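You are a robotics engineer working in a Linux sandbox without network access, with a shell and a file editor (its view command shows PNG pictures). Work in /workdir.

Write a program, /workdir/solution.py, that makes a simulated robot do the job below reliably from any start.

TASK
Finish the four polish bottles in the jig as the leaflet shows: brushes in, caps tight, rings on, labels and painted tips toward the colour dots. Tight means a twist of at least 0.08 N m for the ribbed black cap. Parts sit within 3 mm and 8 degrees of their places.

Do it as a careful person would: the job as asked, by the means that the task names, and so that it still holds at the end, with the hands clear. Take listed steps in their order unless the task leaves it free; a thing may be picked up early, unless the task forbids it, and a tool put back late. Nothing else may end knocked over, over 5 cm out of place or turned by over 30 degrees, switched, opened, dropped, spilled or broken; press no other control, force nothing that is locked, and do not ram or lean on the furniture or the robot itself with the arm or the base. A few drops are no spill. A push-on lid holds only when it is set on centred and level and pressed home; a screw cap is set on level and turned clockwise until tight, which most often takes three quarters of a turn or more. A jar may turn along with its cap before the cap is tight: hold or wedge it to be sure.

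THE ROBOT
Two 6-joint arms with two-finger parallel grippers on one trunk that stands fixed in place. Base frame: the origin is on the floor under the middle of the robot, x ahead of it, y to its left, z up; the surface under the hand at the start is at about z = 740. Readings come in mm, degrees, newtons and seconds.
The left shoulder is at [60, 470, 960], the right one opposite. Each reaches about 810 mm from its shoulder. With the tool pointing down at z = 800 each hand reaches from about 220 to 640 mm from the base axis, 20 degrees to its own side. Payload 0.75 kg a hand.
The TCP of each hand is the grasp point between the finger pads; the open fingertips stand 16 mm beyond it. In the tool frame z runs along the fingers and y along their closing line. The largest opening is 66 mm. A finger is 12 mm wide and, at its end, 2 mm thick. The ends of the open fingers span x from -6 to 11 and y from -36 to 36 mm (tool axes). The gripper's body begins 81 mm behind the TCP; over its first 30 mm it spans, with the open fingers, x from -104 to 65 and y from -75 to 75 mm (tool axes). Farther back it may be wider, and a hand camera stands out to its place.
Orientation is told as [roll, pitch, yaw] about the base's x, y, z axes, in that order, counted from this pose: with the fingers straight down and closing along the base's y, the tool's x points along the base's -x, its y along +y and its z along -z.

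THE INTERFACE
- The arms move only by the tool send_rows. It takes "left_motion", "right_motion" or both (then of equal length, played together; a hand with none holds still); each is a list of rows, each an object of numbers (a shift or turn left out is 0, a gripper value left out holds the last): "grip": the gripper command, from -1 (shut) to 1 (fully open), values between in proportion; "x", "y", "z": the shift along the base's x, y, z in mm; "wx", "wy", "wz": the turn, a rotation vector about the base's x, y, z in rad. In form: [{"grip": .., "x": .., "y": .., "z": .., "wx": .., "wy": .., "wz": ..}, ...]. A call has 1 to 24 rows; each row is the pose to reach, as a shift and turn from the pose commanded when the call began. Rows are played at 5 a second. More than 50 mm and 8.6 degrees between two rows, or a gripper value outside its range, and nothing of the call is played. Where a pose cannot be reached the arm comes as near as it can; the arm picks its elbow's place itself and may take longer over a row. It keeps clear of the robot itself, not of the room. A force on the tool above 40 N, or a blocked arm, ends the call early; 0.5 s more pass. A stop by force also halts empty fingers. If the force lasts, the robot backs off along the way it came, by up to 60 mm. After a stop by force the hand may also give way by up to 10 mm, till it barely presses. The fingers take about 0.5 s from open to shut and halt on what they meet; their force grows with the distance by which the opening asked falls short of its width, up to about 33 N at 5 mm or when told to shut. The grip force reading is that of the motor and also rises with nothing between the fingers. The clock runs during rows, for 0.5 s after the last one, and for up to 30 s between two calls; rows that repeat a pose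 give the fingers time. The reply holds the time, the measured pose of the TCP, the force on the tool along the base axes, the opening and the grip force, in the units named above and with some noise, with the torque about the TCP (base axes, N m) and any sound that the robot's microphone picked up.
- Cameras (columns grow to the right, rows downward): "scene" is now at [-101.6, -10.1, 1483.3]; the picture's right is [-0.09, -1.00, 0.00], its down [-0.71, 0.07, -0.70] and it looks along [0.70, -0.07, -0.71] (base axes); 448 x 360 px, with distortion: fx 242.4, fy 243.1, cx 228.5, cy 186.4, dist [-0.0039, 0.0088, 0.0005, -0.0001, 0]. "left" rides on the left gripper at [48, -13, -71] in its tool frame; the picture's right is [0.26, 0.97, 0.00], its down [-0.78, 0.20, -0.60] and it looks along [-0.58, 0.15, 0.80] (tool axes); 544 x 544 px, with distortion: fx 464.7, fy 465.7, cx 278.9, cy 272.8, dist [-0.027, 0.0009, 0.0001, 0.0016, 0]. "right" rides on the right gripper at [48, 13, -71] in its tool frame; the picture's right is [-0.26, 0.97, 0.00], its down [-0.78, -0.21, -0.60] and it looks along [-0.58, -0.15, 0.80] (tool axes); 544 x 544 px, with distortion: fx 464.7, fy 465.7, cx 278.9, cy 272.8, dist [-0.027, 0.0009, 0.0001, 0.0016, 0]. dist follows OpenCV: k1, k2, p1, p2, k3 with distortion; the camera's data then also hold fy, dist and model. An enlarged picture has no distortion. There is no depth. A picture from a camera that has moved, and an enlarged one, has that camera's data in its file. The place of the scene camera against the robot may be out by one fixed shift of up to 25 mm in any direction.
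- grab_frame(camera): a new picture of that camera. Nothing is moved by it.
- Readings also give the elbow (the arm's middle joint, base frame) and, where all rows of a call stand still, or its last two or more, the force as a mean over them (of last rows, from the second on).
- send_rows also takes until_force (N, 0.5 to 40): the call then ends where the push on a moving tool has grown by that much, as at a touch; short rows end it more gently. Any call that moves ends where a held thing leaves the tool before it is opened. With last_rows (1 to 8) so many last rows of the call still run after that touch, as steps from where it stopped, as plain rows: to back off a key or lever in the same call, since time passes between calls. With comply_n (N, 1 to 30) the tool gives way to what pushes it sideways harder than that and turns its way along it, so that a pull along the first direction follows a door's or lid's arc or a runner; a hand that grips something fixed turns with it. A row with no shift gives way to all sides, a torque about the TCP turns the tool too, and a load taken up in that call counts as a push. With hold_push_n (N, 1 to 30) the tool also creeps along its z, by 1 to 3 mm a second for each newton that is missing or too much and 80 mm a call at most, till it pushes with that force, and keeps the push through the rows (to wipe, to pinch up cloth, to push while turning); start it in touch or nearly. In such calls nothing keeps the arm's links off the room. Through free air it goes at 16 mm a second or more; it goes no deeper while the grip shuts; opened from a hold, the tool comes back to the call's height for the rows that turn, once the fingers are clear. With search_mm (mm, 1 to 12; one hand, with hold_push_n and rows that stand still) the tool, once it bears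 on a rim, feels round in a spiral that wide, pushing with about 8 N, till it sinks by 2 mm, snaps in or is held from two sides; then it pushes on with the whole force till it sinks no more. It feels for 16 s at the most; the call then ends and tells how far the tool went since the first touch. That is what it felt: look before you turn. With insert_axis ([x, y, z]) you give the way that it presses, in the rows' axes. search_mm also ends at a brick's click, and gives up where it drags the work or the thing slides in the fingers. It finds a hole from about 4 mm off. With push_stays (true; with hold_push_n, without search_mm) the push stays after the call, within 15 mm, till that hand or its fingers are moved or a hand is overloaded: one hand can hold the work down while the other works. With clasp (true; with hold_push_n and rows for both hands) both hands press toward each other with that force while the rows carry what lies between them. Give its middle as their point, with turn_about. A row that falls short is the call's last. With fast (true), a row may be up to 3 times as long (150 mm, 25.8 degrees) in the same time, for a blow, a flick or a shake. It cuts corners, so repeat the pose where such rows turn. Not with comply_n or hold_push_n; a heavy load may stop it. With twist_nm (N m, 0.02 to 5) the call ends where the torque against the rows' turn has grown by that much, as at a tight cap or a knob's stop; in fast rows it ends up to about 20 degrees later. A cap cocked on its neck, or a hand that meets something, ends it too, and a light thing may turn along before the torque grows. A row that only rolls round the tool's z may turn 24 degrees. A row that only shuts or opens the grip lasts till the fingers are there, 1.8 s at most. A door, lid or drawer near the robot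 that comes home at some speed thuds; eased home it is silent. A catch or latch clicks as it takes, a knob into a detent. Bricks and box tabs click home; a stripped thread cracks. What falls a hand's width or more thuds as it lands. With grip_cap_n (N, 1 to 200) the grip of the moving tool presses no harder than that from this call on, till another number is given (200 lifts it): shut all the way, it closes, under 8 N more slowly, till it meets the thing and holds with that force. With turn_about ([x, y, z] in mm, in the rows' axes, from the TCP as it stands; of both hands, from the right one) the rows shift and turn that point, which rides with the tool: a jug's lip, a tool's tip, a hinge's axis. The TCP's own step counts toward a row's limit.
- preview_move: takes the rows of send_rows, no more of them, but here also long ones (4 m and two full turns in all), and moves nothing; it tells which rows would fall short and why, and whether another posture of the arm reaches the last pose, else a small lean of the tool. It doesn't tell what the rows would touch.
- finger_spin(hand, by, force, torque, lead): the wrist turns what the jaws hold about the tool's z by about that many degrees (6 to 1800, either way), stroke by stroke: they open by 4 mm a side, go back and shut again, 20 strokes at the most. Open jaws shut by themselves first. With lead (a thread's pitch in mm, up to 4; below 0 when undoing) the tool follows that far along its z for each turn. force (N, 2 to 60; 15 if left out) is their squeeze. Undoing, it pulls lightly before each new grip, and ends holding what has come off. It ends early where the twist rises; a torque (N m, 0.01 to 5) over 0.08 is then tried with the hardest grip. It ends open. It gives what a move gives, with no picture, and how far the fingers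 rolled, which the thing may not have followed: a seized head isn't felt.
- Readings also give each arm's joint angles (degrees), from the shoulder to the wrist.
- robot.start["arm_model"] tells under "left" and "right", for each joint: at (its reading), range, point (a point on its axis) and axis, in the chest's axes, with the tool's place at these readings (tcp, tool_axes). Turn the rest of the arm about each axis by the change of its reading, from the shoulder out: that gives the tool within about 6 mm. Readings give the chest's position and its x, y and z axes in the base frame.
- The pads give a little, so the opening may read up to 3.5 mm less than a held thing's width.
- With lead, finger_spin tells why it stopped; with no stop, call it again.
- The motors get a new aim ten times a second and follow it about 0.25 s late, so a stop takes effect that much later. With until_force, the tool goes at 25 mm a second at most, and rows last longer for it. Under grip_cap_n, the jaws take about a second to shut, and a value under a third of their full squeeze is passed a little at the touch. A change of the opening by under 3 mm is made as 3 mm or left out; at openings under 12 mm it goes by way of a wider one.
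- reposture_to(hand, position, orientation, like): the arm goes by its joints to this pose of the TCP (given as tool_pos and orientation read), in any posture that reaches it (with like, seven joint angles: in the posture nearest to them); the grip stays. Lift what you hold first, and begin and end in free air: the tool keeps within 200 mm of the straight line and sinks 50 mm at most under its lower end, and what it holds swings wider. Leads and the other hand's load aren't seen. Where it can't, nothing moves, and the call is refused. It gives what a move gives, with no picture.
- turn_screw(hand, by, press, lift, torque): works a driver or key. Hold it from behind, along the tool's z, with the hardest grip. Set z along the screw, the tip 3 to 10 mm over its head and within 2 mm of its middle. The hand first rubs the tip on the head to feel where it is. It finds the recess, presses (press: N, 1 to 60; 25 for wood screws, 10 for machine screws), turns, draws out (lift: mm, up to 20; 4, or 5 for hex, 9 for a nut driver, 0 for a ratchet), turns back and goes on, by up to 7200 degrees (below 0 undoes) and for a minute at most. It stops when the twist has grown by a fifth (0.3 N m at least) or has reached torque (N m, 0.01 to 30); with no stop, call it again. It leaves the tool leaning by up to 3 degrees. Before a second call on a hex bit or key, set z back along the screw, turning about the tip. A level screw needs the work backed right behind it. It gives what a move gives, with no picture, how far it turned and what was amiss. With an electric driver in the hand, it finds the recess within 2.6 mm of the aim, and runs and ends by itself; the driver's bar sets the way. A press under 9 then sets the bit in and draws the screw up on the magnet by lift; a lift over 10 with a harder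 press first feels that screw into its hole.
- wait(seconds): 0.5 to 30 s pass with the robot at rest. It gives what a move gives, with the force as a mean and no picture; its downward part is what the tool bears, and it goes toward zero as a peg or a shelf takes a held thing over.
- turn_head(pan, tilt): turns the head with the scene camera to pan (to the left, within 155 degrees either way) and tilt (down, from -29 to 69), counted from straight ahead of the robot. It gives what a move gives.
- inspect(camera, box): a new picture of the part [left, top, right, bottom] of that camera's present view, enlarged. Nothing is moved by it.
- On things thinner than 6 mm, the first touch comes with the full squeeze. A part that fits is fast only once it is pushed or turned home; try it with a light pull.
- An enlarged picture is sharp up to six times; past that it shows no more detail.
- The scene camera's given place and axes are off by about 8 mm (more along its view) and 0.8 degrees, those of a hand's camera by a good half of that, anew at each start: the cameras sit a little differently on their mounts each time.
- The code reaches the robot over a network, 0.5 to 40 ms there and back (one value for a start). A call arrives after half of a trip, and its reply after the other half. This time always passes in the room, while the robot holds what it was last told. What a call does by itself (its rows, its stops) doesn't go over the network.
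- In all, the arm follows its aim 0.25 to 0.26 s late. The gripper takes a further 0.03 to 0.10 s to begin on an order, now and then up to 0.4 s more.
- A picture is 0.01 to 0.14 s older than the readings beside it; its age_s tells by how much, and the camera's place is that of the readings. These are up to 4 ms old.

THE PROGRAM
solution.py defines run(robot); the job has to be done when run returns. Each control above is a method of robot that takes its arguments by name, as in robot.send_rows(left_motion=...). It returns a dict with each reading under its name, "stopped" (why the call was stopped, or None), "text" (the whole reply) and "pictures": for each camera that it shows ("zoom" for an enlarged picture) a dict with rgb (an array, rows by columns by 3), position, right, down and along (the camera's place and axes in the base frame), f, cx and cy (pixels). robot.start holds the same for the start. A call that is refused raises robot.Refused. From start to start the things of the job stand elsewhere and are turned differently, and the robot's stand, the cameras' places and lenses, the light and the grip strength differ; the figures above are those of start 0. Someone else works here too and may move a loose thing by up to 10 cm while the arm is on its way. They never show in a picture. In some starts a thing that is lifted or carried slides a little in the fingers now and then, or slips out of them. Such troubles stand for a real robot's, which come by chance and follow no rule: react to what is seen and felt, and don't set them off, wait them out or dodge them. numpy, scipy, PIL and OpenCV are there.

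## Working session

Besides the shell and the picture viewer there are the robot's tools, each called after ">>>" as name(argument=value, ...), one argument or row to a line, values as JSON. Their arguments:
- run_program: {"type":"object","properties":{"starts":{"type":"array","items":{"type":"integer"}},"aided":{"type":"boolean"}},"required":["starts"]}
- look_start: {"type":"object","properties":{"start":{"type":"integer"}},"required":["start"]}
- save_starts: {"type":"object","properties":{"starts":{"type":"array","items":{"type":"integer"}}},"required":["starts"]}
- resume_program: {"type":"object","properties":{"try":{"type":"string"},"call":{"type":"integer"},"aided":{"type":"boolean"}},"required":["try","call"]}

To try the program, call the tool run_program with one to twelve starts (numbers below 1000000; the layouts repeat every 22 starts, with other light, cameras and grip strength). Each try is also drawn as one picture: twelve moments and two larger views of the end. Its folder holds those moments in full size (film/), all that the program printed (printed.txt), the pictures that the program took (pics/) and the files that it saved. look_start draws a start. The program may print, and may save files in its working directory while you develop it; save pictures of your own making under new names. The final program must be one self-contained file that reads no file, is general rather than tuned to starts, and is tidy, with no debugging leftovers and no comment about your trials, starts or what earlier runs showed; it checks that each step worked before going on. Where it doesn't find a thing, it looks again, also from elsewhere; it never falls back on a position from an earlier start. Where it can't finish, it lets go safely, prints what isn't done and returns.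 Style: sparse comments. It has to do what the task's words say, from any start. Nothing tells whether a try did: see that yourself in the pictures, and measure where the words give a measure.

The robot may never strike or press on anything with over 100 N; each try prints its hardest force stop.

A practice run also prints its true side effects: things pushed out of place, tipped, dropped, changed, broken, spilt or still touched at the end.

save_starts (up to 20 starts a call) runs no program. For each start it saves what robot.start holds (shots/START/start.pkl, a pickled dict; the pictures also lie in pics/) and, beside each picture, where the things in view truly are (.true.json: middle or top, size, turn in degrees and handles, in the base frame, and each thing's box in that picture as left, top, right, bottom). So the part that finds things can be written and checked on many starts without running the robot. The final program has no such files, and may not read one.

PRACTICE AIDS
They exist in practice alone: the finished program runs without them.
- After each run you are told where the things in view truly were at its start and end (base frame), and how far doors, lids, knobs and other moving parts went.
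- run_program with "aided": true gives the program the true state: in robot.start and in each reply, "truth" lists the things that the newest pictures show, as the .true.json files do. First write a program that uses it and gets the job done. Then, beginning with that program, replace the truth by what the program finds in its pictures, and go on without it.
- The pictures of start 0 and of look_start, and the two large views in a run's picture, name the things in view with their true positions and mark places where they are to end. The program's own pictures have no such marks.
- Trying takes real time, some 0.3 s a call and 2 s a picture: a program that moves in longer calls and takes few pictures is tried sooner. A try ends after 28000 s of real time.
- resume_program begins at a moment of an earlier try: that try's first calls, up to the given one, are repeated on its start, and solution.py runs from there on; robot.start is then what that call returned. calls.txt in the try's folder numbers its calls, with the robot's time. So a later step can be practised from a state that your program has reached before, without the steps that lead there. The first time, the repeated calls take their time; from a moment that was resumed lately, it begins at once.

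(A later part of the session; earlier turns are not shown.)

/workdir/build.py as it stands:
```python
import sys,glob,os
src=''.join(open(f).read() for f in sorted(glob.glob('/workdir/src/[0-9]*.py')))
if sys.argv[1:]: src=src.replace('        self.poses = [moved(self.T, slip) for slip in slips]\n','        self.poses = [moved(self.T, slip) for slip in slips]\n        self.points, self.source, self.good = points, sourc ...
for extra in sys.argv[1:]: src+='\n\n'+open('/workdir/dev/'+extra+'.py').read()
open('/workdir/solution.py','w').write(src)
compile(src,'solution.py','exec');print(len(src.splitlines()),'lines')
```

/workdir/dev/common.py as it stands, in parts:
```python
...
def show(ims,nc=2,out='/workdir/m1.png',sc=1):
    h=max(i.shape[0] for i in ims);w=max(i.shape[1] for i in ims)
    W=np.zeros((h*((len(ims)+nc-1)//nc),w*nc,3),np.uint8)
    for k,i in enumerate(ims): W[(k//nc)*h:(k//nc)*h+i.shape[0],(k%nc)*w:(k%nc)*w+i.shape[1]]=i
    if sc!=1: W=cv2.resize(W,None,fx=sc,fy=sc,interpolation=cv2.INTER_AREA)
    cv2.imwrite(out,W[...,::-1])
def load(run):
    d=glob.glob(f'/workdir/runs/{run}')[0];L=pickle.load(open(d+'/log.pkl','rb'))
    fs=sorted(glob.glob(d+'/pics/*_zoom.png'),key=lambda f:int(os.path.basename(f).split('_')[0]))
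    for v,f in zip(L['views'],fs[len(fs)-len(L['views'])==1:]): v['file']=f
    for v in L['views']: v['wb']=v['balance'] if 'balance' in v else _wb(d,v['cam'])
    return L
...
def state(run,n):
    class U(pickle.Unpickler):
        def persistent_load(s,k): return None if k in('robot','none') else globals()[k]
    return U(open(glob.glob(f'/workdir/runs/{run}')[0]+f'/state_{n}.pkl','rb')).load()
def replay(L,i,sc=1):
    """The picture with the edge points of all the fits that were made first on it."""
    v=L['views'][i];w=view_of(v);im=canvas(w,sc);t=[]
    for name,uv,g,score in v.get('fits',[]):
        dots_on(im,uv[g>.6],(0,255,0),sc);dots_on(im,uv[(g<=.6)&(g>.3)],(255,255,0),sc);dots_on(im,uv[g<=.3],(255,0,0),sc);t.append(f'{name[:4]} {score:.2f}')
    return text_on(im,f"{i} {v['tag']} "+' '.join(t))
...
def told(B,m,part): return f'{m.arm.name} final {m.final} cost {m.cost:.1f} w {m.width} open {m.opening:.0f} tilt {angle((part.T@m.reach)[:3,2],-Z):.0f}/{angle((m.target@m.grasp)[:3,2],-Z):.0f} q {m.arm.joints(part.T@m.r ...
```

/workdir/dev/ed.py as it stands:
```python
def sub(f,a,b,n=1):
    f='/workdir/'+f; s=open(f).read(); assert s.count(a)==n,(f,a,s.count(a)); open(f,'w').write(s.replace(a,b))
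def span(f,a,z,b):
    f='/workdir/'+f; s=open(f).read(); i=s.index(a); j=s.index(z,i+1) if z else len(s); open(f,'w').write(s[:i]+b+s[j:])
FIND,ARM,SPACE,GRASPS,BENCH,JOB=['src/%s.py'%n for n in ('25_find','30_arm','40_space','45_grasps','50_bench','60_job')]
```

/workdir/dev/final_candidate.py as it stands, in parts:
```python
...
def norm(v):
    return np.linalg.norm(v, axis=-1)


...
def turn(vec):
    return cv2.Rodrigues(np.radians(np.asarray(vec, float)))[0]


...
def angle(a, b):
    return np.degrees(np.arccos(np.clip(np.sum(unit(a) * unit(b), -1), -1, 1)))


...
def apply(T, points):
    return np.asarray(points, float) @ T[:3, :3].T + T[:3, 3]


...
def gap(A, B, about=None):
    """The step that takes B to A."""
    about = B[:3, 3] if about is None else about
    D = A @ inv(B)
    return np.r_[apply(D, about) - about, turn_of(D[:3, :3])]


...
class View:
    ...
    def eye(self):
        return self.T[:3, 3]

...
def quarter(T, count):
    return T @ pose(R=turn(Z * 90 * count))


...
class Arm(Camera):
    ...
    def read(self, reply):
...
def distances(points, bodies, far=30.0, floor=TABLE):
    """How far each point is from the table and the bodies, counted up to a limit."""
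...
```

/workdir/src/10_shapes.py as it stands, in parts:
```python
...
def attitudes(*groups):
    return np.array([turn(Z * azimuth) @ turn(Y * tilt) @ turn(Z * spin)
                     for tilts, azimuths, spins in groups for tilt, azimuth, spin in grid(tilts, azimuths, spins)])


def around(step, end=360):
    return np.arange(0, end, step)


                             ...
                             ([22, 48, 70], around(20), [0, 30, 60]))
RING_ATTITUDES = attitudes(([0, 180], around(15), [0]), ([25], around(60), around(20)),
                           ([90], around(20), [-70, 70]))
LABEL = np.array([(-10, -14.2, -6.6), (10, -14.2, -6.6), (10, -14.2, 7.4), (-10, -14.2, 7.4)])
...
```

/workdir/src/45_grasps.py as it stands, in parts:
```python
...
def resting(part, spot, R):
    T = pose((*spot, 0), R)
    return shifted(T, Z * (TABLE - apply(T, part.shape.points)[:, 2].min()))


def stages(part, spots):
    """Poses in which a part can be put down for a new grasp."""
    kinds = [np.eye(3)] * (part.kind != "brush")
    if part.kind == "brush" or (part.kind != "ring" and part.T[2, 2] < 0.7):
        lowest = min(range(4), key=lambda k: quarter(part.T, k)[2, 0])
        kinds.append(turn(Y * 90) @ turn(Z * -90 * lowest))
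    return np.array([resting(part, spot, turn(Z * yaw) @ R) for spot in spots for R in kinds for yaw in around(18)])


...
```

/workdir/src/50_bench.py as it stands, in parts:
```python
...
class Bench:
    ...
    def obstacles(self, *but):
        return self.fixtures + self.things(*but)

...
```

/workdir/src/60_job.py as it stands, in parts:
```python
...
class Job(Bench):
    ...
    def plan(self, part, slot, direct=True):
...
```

```bash
cd /workdir && ./ln 046_start1017 1020 1042 | cut -c1-230; ./ln 046_start1017 1123 1300 | cut -c1-200 | head -50; ./vw 046_start1017 108,109,110,115,116,117 3 0.8; cat dev/log.py | head -120
```

```text
[1021 1591s v108] settle 3 [-0.5 -1.2 -0.2 -0.1 0.1 0.2]
[1023 1595s v108] grasp bla-cap (674.1,-280.0,765.4) yaw 1 tilt 0.3 opening 19.0 held [-2.03 0. 0.68]
[1026 1600s v109] sight_load 0.90 n72 [ 0.5 0.1 -0.5 -0. -0. 0.1] 
[1037 1616s v109] lower short 6.1 miss [ 0.4 -1.3 -6.1 -0.1 0.3 -0.3] F [-9.0, -12.8, 8.2]
[1042 1622s v109] rock False
[1123 1782s v142] find_jig (352.1,-20.4,765.0) yaw 58 tilt 0.0 remote 12 [([354.0, -20.0, 752.0], 58.0, 0)]
[1127 1791s v144] locate bla-cap (396.8,33.0,783.4) yaw 4 tilt 179.7 views 2 oriented True []
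[1127 1791s v144] plan bla-cap left final False cost 13.1 w 19.8 open 42 tilt 45/45 to (345.0,265.0,749.9) yaw 54 tilt 90.0
[1133 1804s v145] settle 2 [ 0.8 1.4 -0.6 0.1 0.1 0.1]
[1135 1808s v145] grasp bla-cap (394.0,33.1,784.6) yaw 2 tilt 179.4 opening 19.2 held [-0.94 -0. -0.39]
[1139 1817s v146] sight_load 0.75 n50 [ 0.1 -0.2 2.7 -0.1 4.3 0.1] 
[1144 1822s v146] lower short -0.0 miss [-0. 0.2 0. -0.4 0.2 0.1] F [-4.2, 5.4, 10.8]
[1147 1826s v146] plan bla-cap left final True cost 5.1 w 19.8 open 36 tilt 45/45 to (406.0,73.2,811.0) yaw -137 tilt 0.0
[1156 1845s v147] settle 3 [ 0.2 1.8 -1.6 0. 0. -0.1]
[1158 1849s v147] grasp bla-cap (346.6,267.5,752.0) yaw -126 tilt 90.3 opening 19.4 held [-1.74 -0. -0.07]
[1162 1858s v148] sight_load 0.87 n63 [ 0.4 -0.1 0.7 0. 0. -0. ] 
[1171 1869s v148] lower short 4.4 miss [-2. 0.5 -4.4 0.7 -0.3 -0.6] F [-1.1, 2.5, 10.5]
[1173 1871s v148] rock True
[1175 1873s v148] lower short 0.9 miss [ 0.1 -2.1 -0.9 0.8 0.3 -0.8] F [-1.1, -0.2, 7.4]
[1181 1882s v149] sight_cap height 38.9 lean 1 truth [] jig [([354.0, -20.0, 752.0], 58.0, 0)]
[1292 2018s v149] stroke 0.21 q5 38
[1293 2020s v149] screw 0.21 calls 106 idle [0.14, 0.15, 0.1, 0.1, 0.12] median 0.11 last [0.13, 0.24, 0.21, 0.32, 0.38, 0.33, 0.22, 0.23, 0.07]
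[1297 2026s v150] sight_cap height 31.9 lean 1 truth [] jig [([354.0, -20.0, 752.0], 58.0, 0)]
import pickle, time, traceback, json, sys
np.set_printoptions(precision=2, suppress=True, linewidth=200)
LOG = dict(views=[], truth={}, n=0, t=0)
_out = open('log.txt', 'w')
_t0 = time.time()
def say(*a):
    print(f"[{LOG['n']} {LOG['t']:.0f}s v{len(LOG['views'])}]", *a, file=_out); _out.flush()
class Proxy:
    def __init__(s, robot):
        s.robot = robot; s.start = robot.start; s.Refused = robot.Refused; s.note(robot.start)
    def note(s, r):
        LOG['t'] = r.get('t', LOG['t'])
        if 'truth' in r: LOG['last'] = r['truth']
    def __getattr__(s, name):
        def call(**k):
            r = getattr(s.robot, name)(**k); LOG['n'] += 1; s.note(r)
            if name == 'send_rows': LOG.setdefault('moves', []).append((LOG['n'], {a: (b[-1] if a.endswith('motion') else b) for a, b in k.items()}, {a: b for a, b in r.items() if a not in ('pictures', 'text', 'truth')}))
            if r.get('stopped'): say('stopped:', r['stopped'])
            for l in r.get('text', '').splitlines():
                if 'sound' in l.lower() or 'hear' in l.lower(): say('text:', l[:200])
            return r
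        return call
_look = Camera.look
def look(self, *a, **k):
    v = _look(self, *a, **k); v.n = len(LOG['views'])
    d = dict(n=LOG['n'], cam=self.name, q=self.q, f=v.f, c=v.centre, T=v.T, opening=getattr(self, 'opening', None),
             tool=self.tool() if self.name != 'scene' else None, tag=sys._getframe(1).f_code.co_name, truth=LOG.get('last'), balance=self.balance)
    LOG['views'].append(d)
    return v
Camera.look = look
def record(view, f):
    if f is not None and f.count and hasattr(view, 'n'):
        m = f.source == 0; LOG['views'][view.n].setdefault('fits', []).append((f.shape.name, np.float32(view.project(f.points[m])), np.float32(f.good[m]), f.score))
_Fit = Fit.__init__
def _fit(self, views, *a, **k):
    _Fit(self, views, *a, **k)
    if sys._getframe(1).f_code.co_name not in ('at_rest', '<listcomp>', 'spot_board', 'fit_from', 'fit_at'): record(views[0], self)
Fit.__init__ = _fit
_detect = detect
def detect(views, *a, **k):
    f = _detect(views, *a, **k); record(views[0], f); return f
class _P(pickle.Pickler):
    def persistent_id(s, o):
        if isinstance(o, Proxy): return 'robot'
        if isinstance(o, (type, Shape)):
            for k, v in globals().items():
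                if v is o and k[0] != '_' and (isinstance(o, Shape) or o.__module__ == Body.__module__): return k
        if isinstance(o, View): return 'none'
class _U(pickle.Unpickler):
    def persistent_load(s, k): return s.robot if k == 'robot' else None if k == 'none' else globals()[k]
def save(B, name, quiet=False):
    with open(f"state_{LOG['n']}.pkl", 'wb') as f: _P(f).dump(B)
    if not quiet: say('==', name, 'real %.0f' % (time.time() - _t0)); dump()
def dump(): pickle.dump(LOG, open('log.pkl', 'wb'))
def restore(robot):
    """Resumes from the checkpoint named in dev/resume.txt if the robot's clock has run."""
    if robot.start['t'] < 1: return None
    run, n = open('/workdir/dev/resume.txt').read().split()
    u = _U(open(f'/workdir/runs/{run}/state_{n}.pkl', 'rb')); u.robot = robot; B = u.load(); LOG['n'] = int(n)
    for arm in B.arms: arm.read(robot.start)
    return B
```

View /workdir/m1.png

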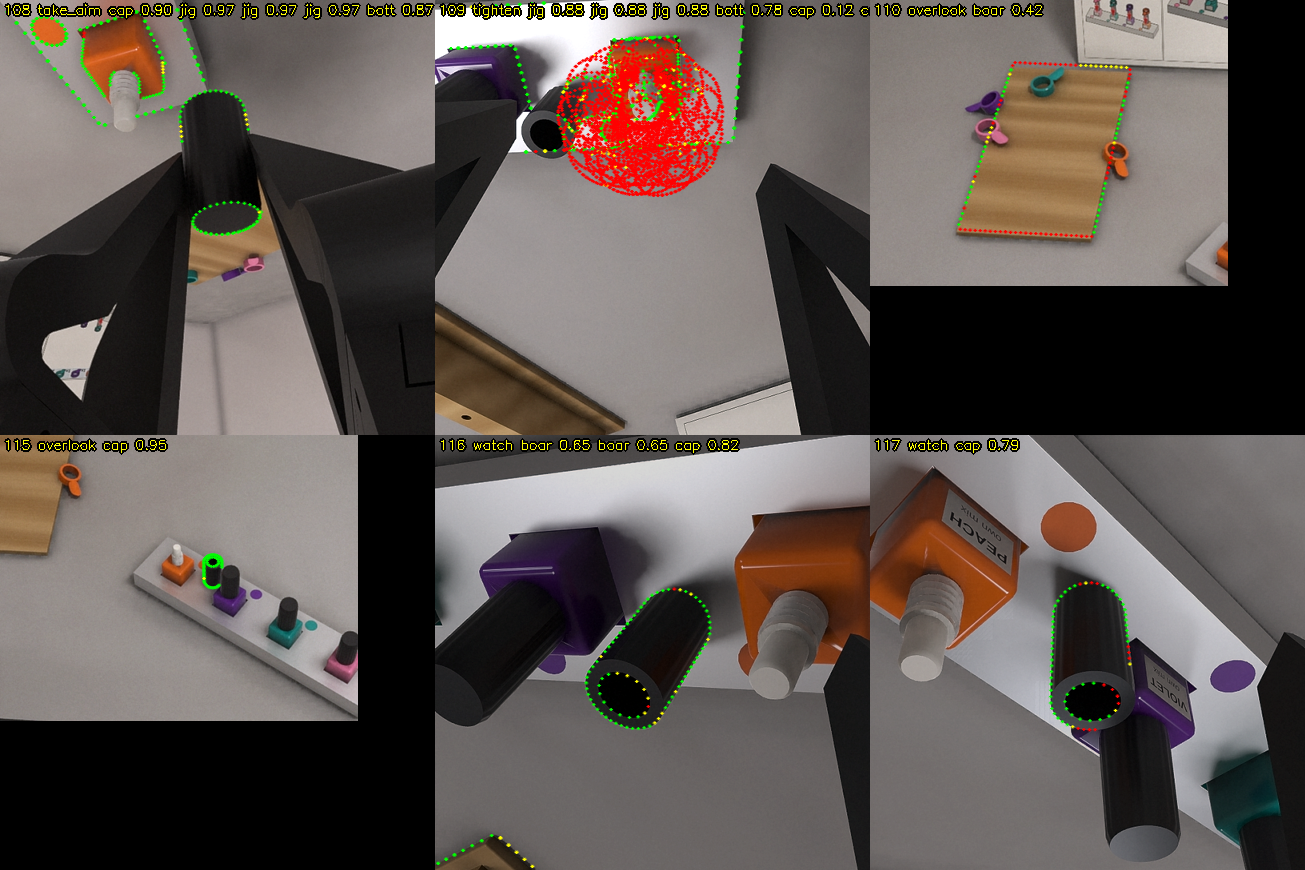

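```bash
cd /workdir && cat dev/mc.py; ls runs/046_start1017 | grep state | tr '\n' ' '; grep -h "locate.*ring" runs/0[34]*/log.txt | awk '{for(i=1;i<=NF;i++) if($i=="tilt") print int($(i+1)/15)*15}' | sort -n | uniq -c
```

```text
exec(open('/workdir/dev/common.py').read())
kind=sys.argv[1]; N=int(sys.argv[2]); rng=np.random.default_rng(int(sys.argv[3]) if len(sys.argv)>3 else 1)
B=state('037_start10',441); B.doubted=[]
B.parts=[p for p in B.parts if p.slot is not None and (kind!='bottle') or p.racked]
B.boards[0].T=flat(576,310,748,0); B.boards[1].T=flat(576,-245,748,0); refix(B)
for a in B.arms: a.errors*=0
shape=shape_of(kind,1); board=B.boards[kind in('cap','brush')]
def settle_z(T):
    for z in np.arange(800,740,-.5):
        P=apply(shifted(T,Z*(z-T[2,3])),shape.surface)
        d=distances(P,[board],30)
        if d.min()<.3: return shifted(T,Z*(z-T[2,3])),P,d
def draw():
    while True:
        mode=rng.choice(['flat','lean'])
        c=board.at[:2]+rng.uniform(-1,1,2)*(165,125)
        if mode=='flat':
            R=turn(Z*rng.uniform(0,360))@turn(Y*(0 if kind=='ring' else 90*(rng.random()<.75)))
        else:
            e=rng.integers(4); n=[X,-X,Y,-Y][e]; half=(135,75 if kind in('ring','bottle') else 70)
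            c=board.at[:2]+rng.uniform(-1,1,2)*half; c[e//2]=board.at[e//2]+n[e//2]*(half[e//2]+rng.uniform(0,14))
            R=turn(np.cross(Z,n)*rng.uniform(12,38))@turn(Z*rng.uniform(0,360))@turn(Y*(0 if kind=='ring' else 90*(kind!='bottle' or rng.random()<.5)))
        T,P,d=settle_z(pose((*c,780),R))
        if T[2,3]>775: continue
        if distances(P,B.fixtures,30,-np.inf).min()<-3: continue
        low=P[:,2].min()
        if mode=='flat' and (low<741 or floor_at(T[:3,3],[board])>741) or mode=='lean' and low<741.5 and distances(P,[board],30,-np.inf).min()<1.5: return mode,T
bad=0;costs=[];t=time.time()
for i in range(N):
    mode,T=draw(); p=Part(shape,T); p.oriented=True; B.parts.append(p)
    try: m=B.plan(p,1); costs.append(m.cost)
    except Trouble: bad+=1; print('NO',mode,T[:3,3].round(),'x',T[:3,0],'y',T[:3,1],'z',T[:3,2])
    B.parts.remove(p)
print(kind,'bad',bad,'of',N,'cost',np.percentile(costs,[50,90,100]),'time',(time.time()-t)/N)
state_1006.pkl state_1059.pkl state_1075.pkl state_1079.pkl state_1081.pkl state_1085.pkl state_1089.pkl state_1094.pkl state_1098.pkl state_1102.pkl state_1106.pkl state_1110.pkl state_1114.pkl state_1118.pkl state_1123.pkl state_1147.pkl state_116.pkl state_1178.pkl state_1297.pkl state_1335.pkl state_1340.pkl state_1410.pkl state_1415.pkl state_1458.pkl state_1461.pkl state_1494.pkl state_1497.pkl state_1498.pkl state_155.pkl state_159.pkl state_188.pkl state_208.pkl state_234.pkl state_239.pkl state_277.pkl state_281.pkl state_310.pkl state_314.pkl state_346.pkl state_35.pkl state_351.pkl state_387.pkl state_390.pkl state_421.pkl state_424.pkl state_459.pkl state_462.pkl state_502.pkl state_620.pkl state_646.pkl state_691.pkl state_820.pkl state_845.pkl state_885.pkl     222 0
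     66 15
     15 30
```

```bash
cd /workdir && grep -h "stopped:" runs/0[34]*/log.txt | sed 's/^\[[^]]*\] //; s/row [0-9]*//; s/(left hand)//; s/(right hand)//' | cut -c1-110 | sort | uniq -c | sort -rn | head; grep "stopped:.*left the\|stopped:.*slip\|thud" runs/0[34]*/log.txt | cut -c1-170; ls -d runs/0[34]*_start* | wc -l
```

```text
      6 stopped: stopped in  : the held thing left the tool; the commanded pose is now the measured one
      5 stopped: stopped in  : the arm was blocked (hand on something outside); the commanded pose is now the measured
      4 stopped: stopped in  : the force on the tool passed its limit at 40 N (the readings are from after the stop); 
      3 stopped: stopped in  : the arm was blocked; the commanded pose is now the measured one
      3 stopped: stopped in  : the arm was blocked (upper arm on something outside); the commanded pose is now the mea
      3 TROUBLE advance ['ring', 1] the left arm was stopped: stopped in  : the arm was blocked (upper arm on somethin
      2 TROUBLE advance ['ring', 3] the left arm was stopped: stopped in  : the arm was blocked; the commanded pose is
      2 TROUBLE advance ['bottle', 2] the left arm was stopped: stopped in  : the arm was blocked (hand on something o
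      1 stopped: stopped in  : the force on the tool passed its limit at 47 N (the readings are from after the stop); 
      1 TROUBLE advance ['cap', 3] the right arm was stopped: stopped in  : the held thing left the tool; the commande
runs/033_start3/log.txt:[1130 1691s v104] stopped: stopped in row 2 (right hand): the held thing left the tool; the commanded pose is now the measured one
runs/033_start3/log.txt:[1130 1691s v104] TROUBLE advance ['cap', 3] the right arm was stopped: stopped in row 2 (right hand): the held thing left the tool; the commanded
runs/034_start13/log.txt:[756 1276s v32] stopped: stopped in row 2 (left hand): the held thing left the tool; the commanded pose is now the measured one
runs/038_start20/log.txt:[1517 2402s v343] stopped: stopped in row 6 (left hand): the held thing left the tool; the commanded pose is now the measured one
runs/040_start8/log.txt:[167 280s v43] stopped: stopped in row 5 (left hand): the held thing left the tool; the commanded pose is now the measured one
runs/041_start103/log.txt:[1046 1665s v117] stopped: stopped in row 1 (left hand): the held thing left the tool; the commanded pose is now the measured one
runs/041_start103/log.txt:[1046 1665s v117] TROUBLE advance ['cap', 2] the left arm was stopped: stopped in row 1 (left hand): the held thing left the tool; the commanded
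runs/041_start104/log.txt:[369 665s v71] stopped: stopped in row 5 (right hand): the held thing left the tool; the commanded pose is now the measured one
91
```

```bash
cd /workdir && cat src/25_find.py | sed -n 1,200p | grep -n "def detect" -A60 | head -130
```

```text
64:def detect_racked(views, at, span, board):
65-    """The best fit of a brush that hangs in the rack near a point."""
66-    def fit_at(start, views):
67-        rack = Body(board.shape, shifted(board.T, start - at))
68-        return Fit(views, BRUSH, pose(start), spread(5, 5, 1.5, 0.7, 0.7, 1), [rack], 3.5)
69-
70-    steps = np.linspace(-span, span, span // 3 + 1)
71-    best = max((fit_at(at + d, views[:1]) for d in grid(steps, steps, [0])), key=lambda fit: fit.score)
72-    return fit_at(best.T[:3, 3], views)
73-
74-
75-def floor_at(point, supports):
76-    for body in supports:
77-        solid = body.shape.solids[0]
78-        if solid.distance(np.r_[apply(inv(body.T), point)[:2], solid.centre[2]]) < 0:
79-            return body.at[2]
80-    return TABLE
81-
82-
83:def detect_fallen(views, at, span, others, supports, last):
84-    """The best fit of a brush that lies near a point with its bristles on a dark speck, or None."""
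85-    view, fits = views[0], []
86-    for speck in view.blobs("black", 6)[0]:
87-        for floor in {TABLE} | {body.at[2] for body in supports}:
88-            tip = view.on_level(speck, floor + 2.4)
89-            if norm((tip - at)[:2]) < span + 22 and floor_at(tip, supports) == floor:
90-                fits += [Fit([view], BRUSH, pose(tip - R @ BRISTLES, R), spread(2, 2, 1, 4, 4, 4), others, 2.5)
91-                         for R in BRUSH.attitudes]
92-    starts = [fit.T for fit in sorted(fits, key=lambda fit: -fit.score)[:2]]
93-    starts += [shifted(T, d) for T in last for d in grid((-4, 0, 4), (-4, 0, 4), [0])]
94-    fits = [Fit(views, BRUSH, T, spread(4, 4, 2, 6, 6, 6), others, 2.5) for T in starts]
95-    for fit in fits:
96-        bristles = apply(fit.T, BRISTLES + np.outer(range(-3, 4), Z))
97-        dark = max(sample(seen.tone("black"), seen.project(bristles)[None]).mean() for seen in views)
98-        fit.score = (fit.score + 0.08) * ramp(dark, 0.1, 0.5) * ramp(fit.count, 45, 75)
99-    return max(fits, key=lambda fit: fit.score, default=None)
100-
101-
102-def levelled(shape, T, within=10):
103-    """The pose made exactly upright or lying if it nearly is, else None."""
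104-    R = T[:3, :3]
105-    axes = {"bottle": (X, -X, Y, -Y, Z), "ring": (Z, -Z), "cap": (Z, -Z, unit(R[2] * (1, 1, 0)))}.get(shape.name, ())
106-    for axis in axes:
107-        tilt = angle(R @ axis, Z)
108-        if tilt < within and norm(axis) > 0:
109-            return pose(T[:3, 3], turn(unit(np.cross(R @ axis, Z)) * tilt) @ R)
110-    return None
111-
112-
113-def grounded(shape, T, eye, floor):
114-    """The pose slid along the line of sight till the thing touches that level."""
115-    ray = T[:3, 3] - eye
116-    return shifted(T, ray / ray[2] * (floor - apply(T, shape.points)[:, 2].min()))
117-
118-
119-def at_rest(views, shape, T, others, supports, reach):
120-    """Fits of a thing that lies level or leans on something, marked down as far as they are unlikely."""
121-    def nearest(fit):
122-        filled = apply(fit.T, shape.surface)
123-        return min([solid.distance(apply(inv(body.T), filled)).min()
124-                    for body in supports for solid in body.shape.solids], default=9.0)
125-
126-    level, eye = levelled(shape, T), views[0].eye
127-    fits = []
128-    if level is not None:
129-        for floor in {TABLE} | {body.at[2] for body in supports}:
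130-            guess = grounded(shape, level, eye, floor)
131-            if any(floor_at(guess[:3, 3] + d, supports) == floor for d in circle(4, 0, 4)):
132-                fits.append(Fit(views, shape, guess, spread(6, 6, 1, 0.4, 0.4, 10), others, reach + 1))
133-    if level is None or angle(level[:3, 2], T[:3, 2]) > 3:
134-        fit = Fit(views, shape, grounded(shape, T, eye, TABLE), spread(8, 8, 3, 10, 10, 12), others, reach)
135-        fit = Fit(views, shape, grounded(shape, fit.T, eye, TABLE), spread(6, 6, 1.5, 8, 8, 8), others, 1.5, fit.T)
136-        fit.score -= 0.03 + 0.07 * ramp(nearest(fit), 2, 5)
137-        fits.append(fit)
138-    for fit in fits:
139-        fit.score -= 0.2 * ramp(-nearest(fit), 2.5, 6) + 0.05 * (shape.name == "ring" and fit.T[2, 2] < 0.5)
140-    return fits
141-
142-
143-def proposals(view, shape, at, span, others, count):
--
198:def detect(views, shape, at, span, others, supports, last=()):
199-    """The best fit of a thing that rests near a point or in one of its last poses, or None."""
200-    if shape is BRUSH:
```

```bash
cd /workdir && cat > /tmp/e.py <<'E'
exec(open('/workdir/dev/ed.py').read())
sub('src/10_shapes.py','''RING_ATTITUDES = attitudes(([0, 180], around(15), [0]), ([25], around(60), around(20)),
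                           ([90], around(20), [-70, 70]))''','''RING_ON_EDGE = (16, 164)
RING_ATTITUDES = attitudes(([0, 180], around(15), [0]), ([25], around(60), around(20)),
                           ([90], around(20), RING_ON_EDGE))''')
span(GRASPS,'''    kinds = [np.eye(3)] * (part.kind != "brush")
''','''    return np.array([resting(part, spot, turn(Z * yaw)''','''    kinds = [np.eye(3)] * (part.kind != "brush") + [turn(X * 180)] * int(part.T[2, 2] < -0.7)
    if part.kind == "ring":
        kinds += [turn(Y * 90) @ turn(Z * spin) for spin in RING_ON_EDGE if part.T[2, 2] < 0.5]
    elif part.kind == "brush" or part.T[2, 2] < 0.7:
        lowest = min(range(4), key=lambda k: quarter(part.T, k)[2, 0])
        kinds.append(turn(Y * 90) @ turn(Z * -90 * lowest))
''')
E
python3 /tmp/e.py; cat > /tmp/t4.py <<'E'
exec(open('/workdir/dev/common.py').read())
B=state('046_start1017',1075)
p=[p for p in B.parts if p.kind=='cap' and p.slot is None][0]
t=time.time(); m=B.plan(p,3); print(told(B,m,p), angle(m.target[:3,2],Z), time.time()-t)
B=state('046_start1017',1297)
p=[p for p in B.parts if p.kind=='ring' and p.colour=='teal'][0]
rng=np.random.default_rng(1)
for k in range(8):
    p.T=resting(p,(rng.uniform(300,560),rng.uniform(100,200)*rng.choice([-1,1])+0),turn(Z*rng.uniform(0,360))@turn(X*180))
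    if distances(apply(p.T,p.shape.surface),B.obstacles(p),30,-1e9).min()<3: continue
    print('start',p.at)
    for hop in range(5):
        t=time.time()
        try: m=B.plan(p,1)
        except Trouble as e: print('  ',e); break
        print('  ',told(B,m,p)[:70], 'to tilt %.0f'%angle(m.target[:3,2],Z), 'askew %.0f'%norm(gap(m.reach,m.grasp)[3:]), '%.1fs'%(time.time()-t))
        if m.final: break
        p.T=m.target
E
python3 /tmp/t4.py
```

```text
left final False cost 18.8 w 19.8 open 36 tilt 45/45 q [-38.52  50.38  76.91 -52.03  57.35 114.01] [-13.96  36.07 116.82 -50.13  56.04 149.12] 180.0 1.3722562789916992
start [ 381.08 -142.33  745.4 ]
   no way to grasp the ring
start [ 406.39 -154.96  745.4 ]
   no way to grasp the ring
start [ 439.92 -132.97  745.4 ]
   no way to grasp the ring
start [378.83 145.35 745.4 ]
   no way to grasp the ring
start [ 352.9  -126.23  745.4 ]
   no way to grasp the ring
start [ 372.91 -148.52  745.4 ]
   no way to grasp the ring
start [488.45 154.12 745.4 ]
   no way to grasp the ring
```

```bash
cd /workdir && cat > /tmp/e.py <<'E'
exec(open('/workdir/dev/ed.py').read())
sub('src/10_shapes.py','''RING_ON_EDGE = (16, 164)
''','')
sub('src/10_shapes.py','RING_ON_EDGE','[16, 164]')
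span(GRASPS,'''    kinds = [np.eye(3)] * (part.kind != "brush")''','''    return np.array([resting(part, spot, turn(Z * yaw)''','''    kinds = [np.eye(3)] * (part.kind != "brush")
    if part.T[2, 2] < -0.7:
        kinds += [turn(X * 180)] + [turn(X * -90)] * (part.kind == "ring")
    if part.kind == "brush" or (part.kind != "ring" and part.T[2, 2] < 0.7):
        lowest = min(range(4), key=lambda k: quarter(part.T, k)[2, 0])
        kinds.append(turn(Y * 90) @ turn(Z * -90 * lowest))
''')
E
python3 /tmp/e.py; cat >> /tmp/t4.py <<'E'
print('edge')
for k in range(8):
    p.T=resting(p,(rng.uniform(300,560),rng.uniform(150,250)*rng.choice([-1,1])+0),turn(Z*rng.uniform(0,360))@turn(Y*90)@turn(Z*rng.choice([16,164])))
    if distances(apply(p.T,p.shape.surface),B.obstacles(p),30,-1e9).min()<3: continue
    print('start',p.at)
    for hop in range(5):
        t=time.time()
        try: m=B.plan(p,1)
        except Trouble as e: print('  ',e); break
        print('  ',told(B,m,p)[:70], 'to tilt %.0f'%angle(m.target[:3,2],Z), 'askew %.0f'%norm(gap(m.reach,m.grasp)[3:]), '%.1fs'%(time.time()-t))
        if m.final: break
        p.T=m.target
E
python3 /tmp/t4.py
```

```text
left final False cost 18.8 w 19.8 open 36 tilt 45/45 q [-38.52  50.38  76.91 -52.03  57.35 114.01] [-13.96  36.07 116.82 -50.13  56.04 149.12] 180.0 1.3979434967041016
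start [ 381.08 -142.33  745.4 ]
   no way to grasp the ring
start [ 406.39 -154.96  745.4 ]
   no way to grasp the ring
start [ 439.92 -132.97  745.4 ]
   no way to grasp the ring
start [378.83 145.35 745.4 ]
   no way to grasp the ring
start [ 352.9  -126.23  745.4 ]
   no way to grasp the ring
start [ 372.91 -148.52  745.4 ]
   no way to grasp the ring
start [488.45 154.12 745.4 ]
   no way to grasp the ring
edge
start [ 341.77 -246.99  754.24]
   right final False cost 9.3 w 28.0 open 47 tilt 41/45 q [ 33.43  50.27  to tilt 0 askew 10 0.7s
   right final True cost 0.4 w 28.0 open 44 tilt 0/0 q [ 37.76  23.22 124 to tilt 0 askew 0 0.2s
start [310.29 202.86 754.24]
   left final False cost 9.9 w 28.0 open 47 tilt 44/45 q [-26.22  39.41 1 to tilt 0 askew 10 0.7s
   left final True cost 1.3 w 28.0 open 44 tilt 9/9 q [-49.95  31.42 108. to tilt 0 askew 0 0.3s
start [518.37 200.95 754.24]
   left final False cost 8.7 w 28.0 open 51 tilt 33/45 q [-44.24  55.57   to tilt 0 askew 20 0.5s
   left final True cost 1.4 w 28.0 open 44 tilt 9/9 q [-38.69  29.52 112. to tilt 0 askew 0 0.2s
start [ 338.46 -231.96  754.24]
   right final False cost 10.8 w 28.0 open 39 tilt 48/36 q [ 15.92  30.73 to tilt 0 askew 10 0.6s
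   right final True cost 0.4 w 28.0 open 44 tilt 0/0 q [ 37.76  23.22 124 to tilt 0 askew 0 0.2s
start [ 349.82 -230.24  754.24]
   right final False cost 8.1 w 28.0 open 47 tilt 43/45 q [41.07 55.11 69 to tilt 0 askew 10 0.6s
   right final True cost 0.5 w 28.0 open 44 tilt 0/0 q [ 38.42  23.11 124 to tilt 0 askew 0 0.2s
```

```bash
cd /workdir && cat > /tmp/e.py <<'E'
exec(open('/workdir/dev/ed.py').read())
span(GRASPS,'''    kinds = [np.eye(3)] * (part.kind != "brush")''','''    if part.kind == "brush" or (part.kind''','''    kinds = [np.eye(3)] * (part.kind != "brush")
    if part.kind == "cap" and part.T[2, 2] < -0.7:
        kinds.append(turn(X * 180))
''')
E
python3 /tmp/e.py; grep -n "def stages" -A12 src/45_grasps.py; ./ln 046_start132 590 600 | cut -c1-200; cat > /tmp/t5.py <<'E'
exec(open('/workdir/dev/common.py').read())
print(sorted(os.listdir('runs/046_start132'))[-70:])
L=load('046_start132')
show([replay(L,i) for i in (87,88,104,105,108,109)],3,sc=.7)
E
python3 /tmp/t5.py | tr ',' '\n' | grep -E "_(59|60|94|95)" | tr '\n' ' '
```

```text
109:def stages(part, spots):
110-    """Poses in which a part can be put down for a new grasp."""
111-    kinds = [np.eye(3)] * (part.kind != "brush")
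112-    if part.kind == "cap" and part.T[2, 2] < -0.7:
113-        kinds.append(turn(X * 180))
114-    if part.kind == "brush" or (part.kind != "ring" and part.T[2, 2] < 0.7):
115-        lowest = min(range(4), key=lambda k: quarter(part.T, k)[2, 0])
116-        kinds.append(turn(Y * 90) @ turn(Z * -90 * lowest))
117-    return np.array([resting(part, spot, turn(Z * yaw) @ R) for spot in spots for R in kinds for yaw in around(18)])
118-
119-
120-class Move:
121-    """One grasp and the pose to which it carries the part."""
[593 966s v88] sight_cap height 31.9 lean 0 truth [([301.0, 130.0, 803.0], 155.0, 0)] jig [([327.0, 25.0, 752.0], -75.0, 0)]
[595 970s v89] TROUBLE advance ['cap', 1] no clear path
[599 975s v91] find_jig (329.2,25.4,765.0) yaw -75 tilt 0.0 remote 4 [([327.0, 25.0, 752.0], -75.0, 0)]
 'state_593.pkl'  'state_595.pkl'  'state_599.pkl'  'state_949.pkl'  'state_952.pkl'  'state_956.pkl' 
```

View /workdir/m1.png

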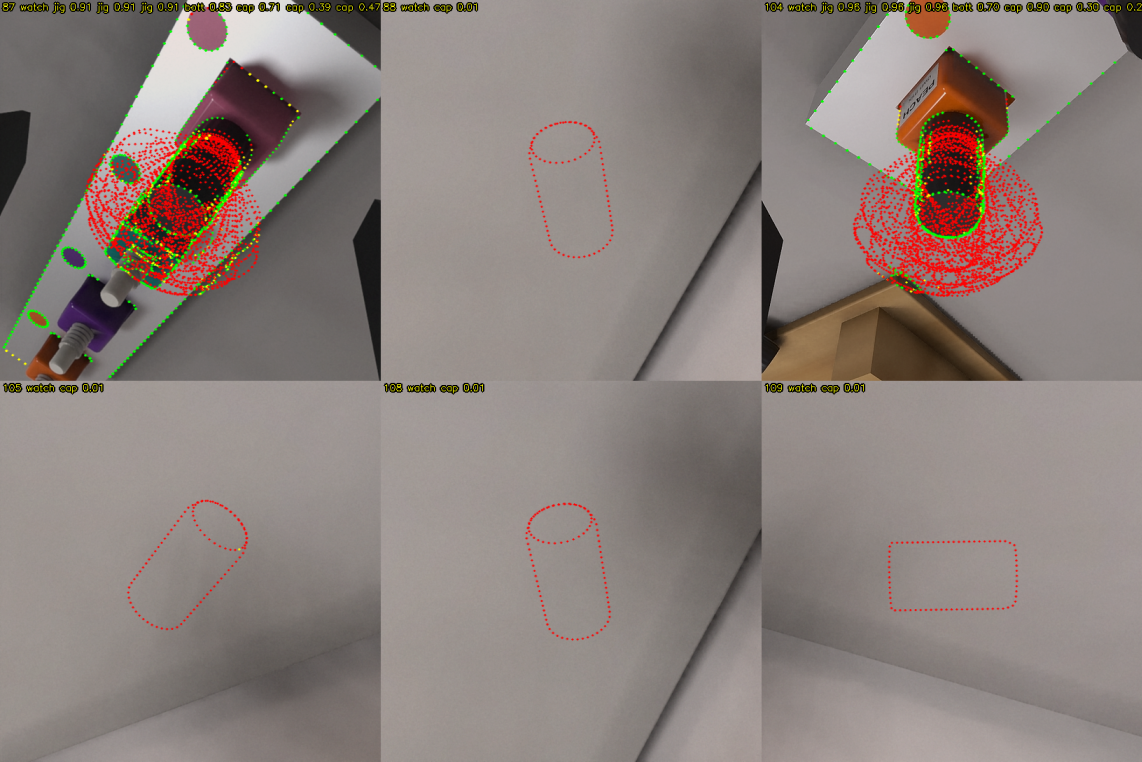

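```bash
cd /workdir && grep -h "seated\|confirm" runs/046_*/log.txt | grep -i ring | cut -c1-220 | head -50; cat dev/trace.py | head -70
```

```text
[1340 2099s v155] confirm OK pin-ring 0 [([303.0, -117.0, 790.0], 56.0, 0)] jig [([354.0, -20.0, 752.0], 58.0, 0)]
[1415 2222s v161] confirm OK tea-ring 1 [([342.0, -56.0, 790.0], 59.0, 0)] jig [([354.0, -20.0, 752.0], 58.0, 0)]
[1461 2299s v166] confirm OK pur-ring 2 [([380.0, 8.0, 790.0], 58.0, 0)] jig [([354.0, -20.0, 752.0], 58.0, 0)]
[1497 2356s v171] confirm OK ora-ring 3 [([417.0, 69.0, 790.0], 58.0, 0)] jig [([354.0, -20.0, 752.0], 58.0, 0)]
[1186 1841s v166] confirm OK pin-ring 0 [([398.0, -80.0, 790.0], 119.0, 0)] jig [([344.0, 13.0, 752.0], 116.0, 0)]
[1246 1948s v173] confirm OK tea-ring 1 [([367.0, -15.0, 790.0], 116.0, 0)] jig [([344.0, 13.0, 752.0], 116.0, 0)]
[1284 2014s v178] confirm OK pur-ring 2 [([335.0, 50.0, 790.0], 117.0, 0)] jig [([344.0, 13.0, 752.0], 116.0, 0)]
[1169 1735s v129] confirm OK pin-ring 0 [([291.0, 129.0, 790.0], -75.0, 0)] jig [([327.0, 26.0, 752.0], -75.0, 0)]
[1225 1825s v136] confirm OK tea-ring 1 [([310.0, 58.0, 790.0], -75.0, 0)] jig [([327.0, 26.0, 752.0], -75.0, 0)]
[1270 1898s v141] confirm OK pur-ring 2 [([329.0, -11.0, 790.0], -75.0, 0)] jig [([327.0, 26.0, 752.0], -75.0, 0)]
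[1333 2005s v150] confirm OK ora-ring 3 [([348.0, -81.0, 790.0], -75.0, 0)] jig [([327.0, 26.0, 752.0], -75.0, 0)]
[1154 1755s v113] confirm OK pin-ring 0 [([307.0, -111.0, 790.0], 60.0, 0)] jig [([353.0, -14.0, 752.0], 60.0, 0)]
[1197 1838s v118] confirm OK tea-ring 1 [([341.0, -51.0, 790.0], 58.0, 0)] jig [([353.0, -14.0, 752.0], 60.0, 0)]
[1241 1906s v123] confirm OK pur-ring 2 [([378.0, 14.0, 790.0], 59.0, 0)] jig [([353.0, -14.0, 752.0], 60.0, 0)]
[1279 1967s v128] confirm OK ora-ring 3 [([415.0, 76.0, 790.0], 60.0, 0)] jig [([353.0, -14.0, 752.0], 60.0, 0)]
[1149 1742s v117] confirm OK pin-ring 0 [([382.0, -102.0, 790.0], 110.0, 0)] jig [([338.0, -2.0, 752.0], 110.0, 0)]
[1206 1835s v124] confirm OK tea-ring 1 [([358.0, -33.0, 790.0], 110.0, 0)] jig [([338.0, -2.0, 752.0], 110.0, 0)]
[1248 1905s v129] confirm OK pur-ring 2 [([334.0, 36.0, 790.0], 109.0, 0)] jig [([338.0, -2.0, 752.0], 110.0, 0)]
[1317 2005s v148] confirm OK ora-ring 3 [([309.0, 104.0, 790.0], 109.0, 0)] jig [([338.0, -2.0, 752.0], 110.0, 0)]
[1132 1691s v110] confirm OK pin-ring 0 [([305.0, 82.0, 790.0], -83.0, 0)] jig [([326.0, -23.0, 752.0], -83.0, 0)]
[1166 1743s v115] confirm OK tea-ring 1 [([315.0, 13.0, 790.0], -83.0, 0)] jig [([326.0, -23.0, 752.0], -83.0, 0)]
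[1204 1804s v120] confirm OK pur-ring 2 [([323.0, -59.0, 790.0], -85.0, 0)] jig [([326.0, -23.0, 752.0], -83.0, 0)]
[1278 1925s v131] confirm OK ora-ring 3 [([329.0, -130.0, 790.0], -84.0, 0)] jig [([326.0, -23.0, 752.0], -83.0, 0)]
[1222 1873s v124] confirm OK pin-ring 0 [([310.0, -112.0, 790.0], 59.0, 0)] jig [([357.0, -14.0, 752.0], 60.0, 0)]
[1268 1962s v129] confirm OK tea-ring 1 [([345.0, -51.0, 790.0], 57.0, 0)] jig [([357.0, -14.0, 752.0], 60.0, 0)]
[1314 2037s v134] confirm OK pur-ring 2 [([381.0, 14.0, 790.0], 58.0, 0)] jig [([357.0, -14.0, 752.0], 60.0, 0)]
[1356 2101s v139] confirm OK ora-ring 3 [([416.0, 76.0, 790.0], 60.0, 0)] jig [([357.0, -14.0, 752.0], 60.0, 0)]
[1224 1896s v120] confirm OK pin-ring 0 [([322.0, -114.0, 790.0], 74.0, 0)] jig [([345.0, -8.0, 752.0], 74.0, 0)]
[1265 1972s v125] confirm OK tea-ring 1 [([342.0, -46.0, 790.0], 72.0, 0)] jig [([345.0, -8.0, 752.0], 74.0, 0)]
[1304 2036s v130] confirm OK pur-ring 2 [([362.0, 27.0, 790.0], 74.0, 0)] jig [([345.0, -8.0, 752.0], 74.0, 0)]
[1343 2098s v135] confirm OK ora-ring 3 [([382.0, 93.0, 790.0], 74.0, 0)] jig [([345.0, -8.0, 752.0], 74.0, 0)]
def traced(cls, name, show=lambda self, a, k, r: ''):
    f = getattr(cls, name)
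    def g(self, *a, **k):
        r = f(self, *a, **k)
        text = show(self, a, k, r)
        if text is not None: say(name, text)
        return r
    setattr(cls, name, g)
def brief(T): return f"({T[0,3]:.1f},{T[1,3]:.1f},{T[2,3]:.1f}) yaw {heading(T[:3,0]):.0f} tilt {angle(T[:3,2],Z):.1f}"
def nm(p): return f"{p.colour[:3]}-{p.kind}"
def truth(name, near=None, within=25):
    return [(t['centre'], t['yaw'], t['tilt']) for t in LOG.get('last', []) if name in t['name'] and (near is None or norm(np.array(t['centre']) - near) < within)]
def true_of(p, within=30): return truth({'cap': 'ribbed', 'brush': 'bottle brush', 'ring': f'{p.colour} swatch', 'bottle': f'{p.colour} bottle'}[p.kind], p.at, within if p.kind in ('cap', 'brush') else 999)
traced(Bench, 'find_jig', lambda s, a, k, r: brief(s.jig.T) + f' remote {remoteness(state_of(s.jig.T)):.0f} {truth("capping")}')
traced(Bench, 'sight_jig', lambda s, a, k, r: (f'{a[0].camera.name} FAILED' if not r else None if r.score > .7 and norm(gap(r.T, s.jig.T, apply(r.T, POCKETS[2]))[:3]) < 4 else f'{a[0].camera.name} {r.score:.2f} n{r.count} res {gap(r.T,s.jig.T)}'))
traced(Bench, 'find_boards', lambda s, a, k, r: ' | '.join(brief(b.T) for b in s.boards) + f' racked {sum(p.racked for p in s.parts)}')
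traced(Bench, 'survey', lambda s, a, k, r: f'missing {[(x.name,x.tone,n) for x,n in s.missing()]}')
traced(Bench, 'search', lambda s, a, k, r: f'missing {[(x.name,x.tone,n) for x,n in s.missing()]}')
traced(Bench, 'locate', lambda s, a, k, r: f'{nm(a[0])} {brief(a[0].T)} views {len(a[0].views)} oriented {a[0].oriented} {true_of(a[0])}')
traced(Bench, 'sight_fingers', lambda s, a, k, r: f'{a[0].name} {a[0].sighted} {a[0].errors[9:]}')
traced(Job, 'pull', lambda s, a, k, r: f'{a[0].name} slot {a[1]} to {a[2]}')
traced(Job, 'plan', lambda s, a, k, r: f'{nm(a[0])} {r.arm.name} final {r.final} cost {r.cost:.1f} w {r.width} open {r.opening:.0f} tilt {angle((a[0].T@r.reach)[:3,2],-Z):.0f}/{angle((r.target@r.grasp)[:3,2],-Z):.0f} to {brief(r.target)}')
traced(Job, 'twirl')
traced(Job, 'sight_seated', lambda s, a, k, r: None if a[1].kind != 'ring' else f'{r.score:.2f} n{r.count} {np.round(gap(r.T, a[2]), 1)} {r.cov[5, 5]:.1f} slant {angle(a[0].eye - a[1].at, Z):.0f} true {[wrap(t[1] - heading(s.jig.T[:3, 0])).round() for t in true_of(a[1])]}')
traced(Job, 'grasp', lambda s, a, k, r: f'{nm(a[0])} {brief(a[0].T)} opening {a[1].arm.opening} held {gap(a[1].arm.held,inv(a[1].grasp))[:3]}')
_sl = Job.sight_load
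def sl(self, arm, view, *a):
    h = arm.held; r = _sl(self, arm, view, *a); record(view, r); d = gap(arm.held, h)
    say('sight_load', (f'{r.score:.2f} n{r.count} {np.round(d,1)}' + ' SLID' * bool(norm(d[:3]) > 4 or norm(d[3:]) > 6) if r else 'NONE'), view.camera.name * (view.camera is not arm))
    if a: say('  load tilt %.1f' % angle((arm.tool() @ arm.held)[:3, 2], Z), (arm.tool() @ arm.held)[:3, 3], truth({'cap': 'ribbed', 'brush': 'bottle brush'}.get(arm.load.kind, arm.load.colour), arm.tool()[:3, 3], 50))
    return r
Job.sight_load = sl
traced(Job, 'lower', lambda s, a, k, r: f'short {r:.1f} miss {np.round(a[0].miss(a[1],a[2]),1)} F {a[0].force}')
traced(Job, 'rock', lambda s, a, k, r: str(r))
traced(Job, 'sight_stack', lambda s, a, k, r: 'FAILED' if r is None else None if norm((inv(s.jig.T)@r)[:3,3]-POCKETS[a[1]]-Z*8) < 2 else f'off jig {(inv(s.jig.T)@r)[:3,3]-POCKETS[a[1]]} yaw {heading((inv(s.jig.T)@r)[:3,0]):.1f}')
traced(Job, 'confirm', lambda s, a, k, r: f'OK {nm(a[0])} {a[0].slot} {true_of(a[0])} jig {truth("capping")}')
_nudge = Arm.nudge
def nudge(self, step, point=PAD, rows=1):
    T = self.tool(); r = _nudge(self, step, point, rows)
    if LOG.get('fine'): say('   ', sys._getframe(1).f_code.co_name, 'step', step[:3], 'went', gap(self.tool(), T, apply(T, point))[:3], 'push %.1f' % self.push(), 'F', self.force)
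    return r
Arm.nudge = nudge
_settle = Arm.settle
def settle(self, T, point=PAD, *a, **k):
    n = LOG['n']; _settle(self, T, point, *a, **k); m = self.miss(T, point)
    if norm(m[:2]) > 1.3 or LOG.get('fine'): say('settle', LOG['n'] - n, np.round(m, 1))
Arm.settle = settle
traced(Job, 'sight_cap', lambda s, a, k, r: f'height {r[1][2,3]-r[0][2]:.1f} lean {angle(r[1][:3,2],Z):.0f} truth {truth("ribbed", r[0]+Z*35)} jig {truth("capping")}')
_screw = Job.screw
def screw(self, arm, at):
    n = LOG['n']; r = _screw(self, arm, at)
    tw = [m[2][arm.name + '_moment'][2] for m in LOG['moves'] if m[0] > n]
    say('screw', '%.2f' % r, 'calls', len(tw), 'idle', tw[:5], 'median %.2f' % np.median(tw), 'last', tw[-9:]); return r
Job.screw = screw
traced(Job, 'stroke', lambda s, a, k, r: f'{r:.2f} q5 {a[0].q[5]:.0f}' if r else None)
_attempt = Job.attempt
def attempt(self, action, *a):
    try: r = _attempt(self, action, *a)
    except Exception: dump(); say('CRASH', traceback.format_exc()); raise
    if not r: say('TROUBLE', action.__name__, [x for x in a if isinstance(x, (str, int))], self.trouble)
    save(self, f'{action.__name__} {[x for x in a if isinstance(x, (str, int))]}', quiet=r and action.__name__ == 'advance' and not self.finished(*a))
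    return r
Job.attempt = attempt
_Job, _run = Job, run
def run(robot):
    global Job
    robot = Proxy(robot); B = restore(robot)
    if B:
        for p in B.parts: p.views = []
        B.prepare = lambda: None
```

```bash
cd /workdir && python3 build.py log trace
```

```text
2549 lines
```

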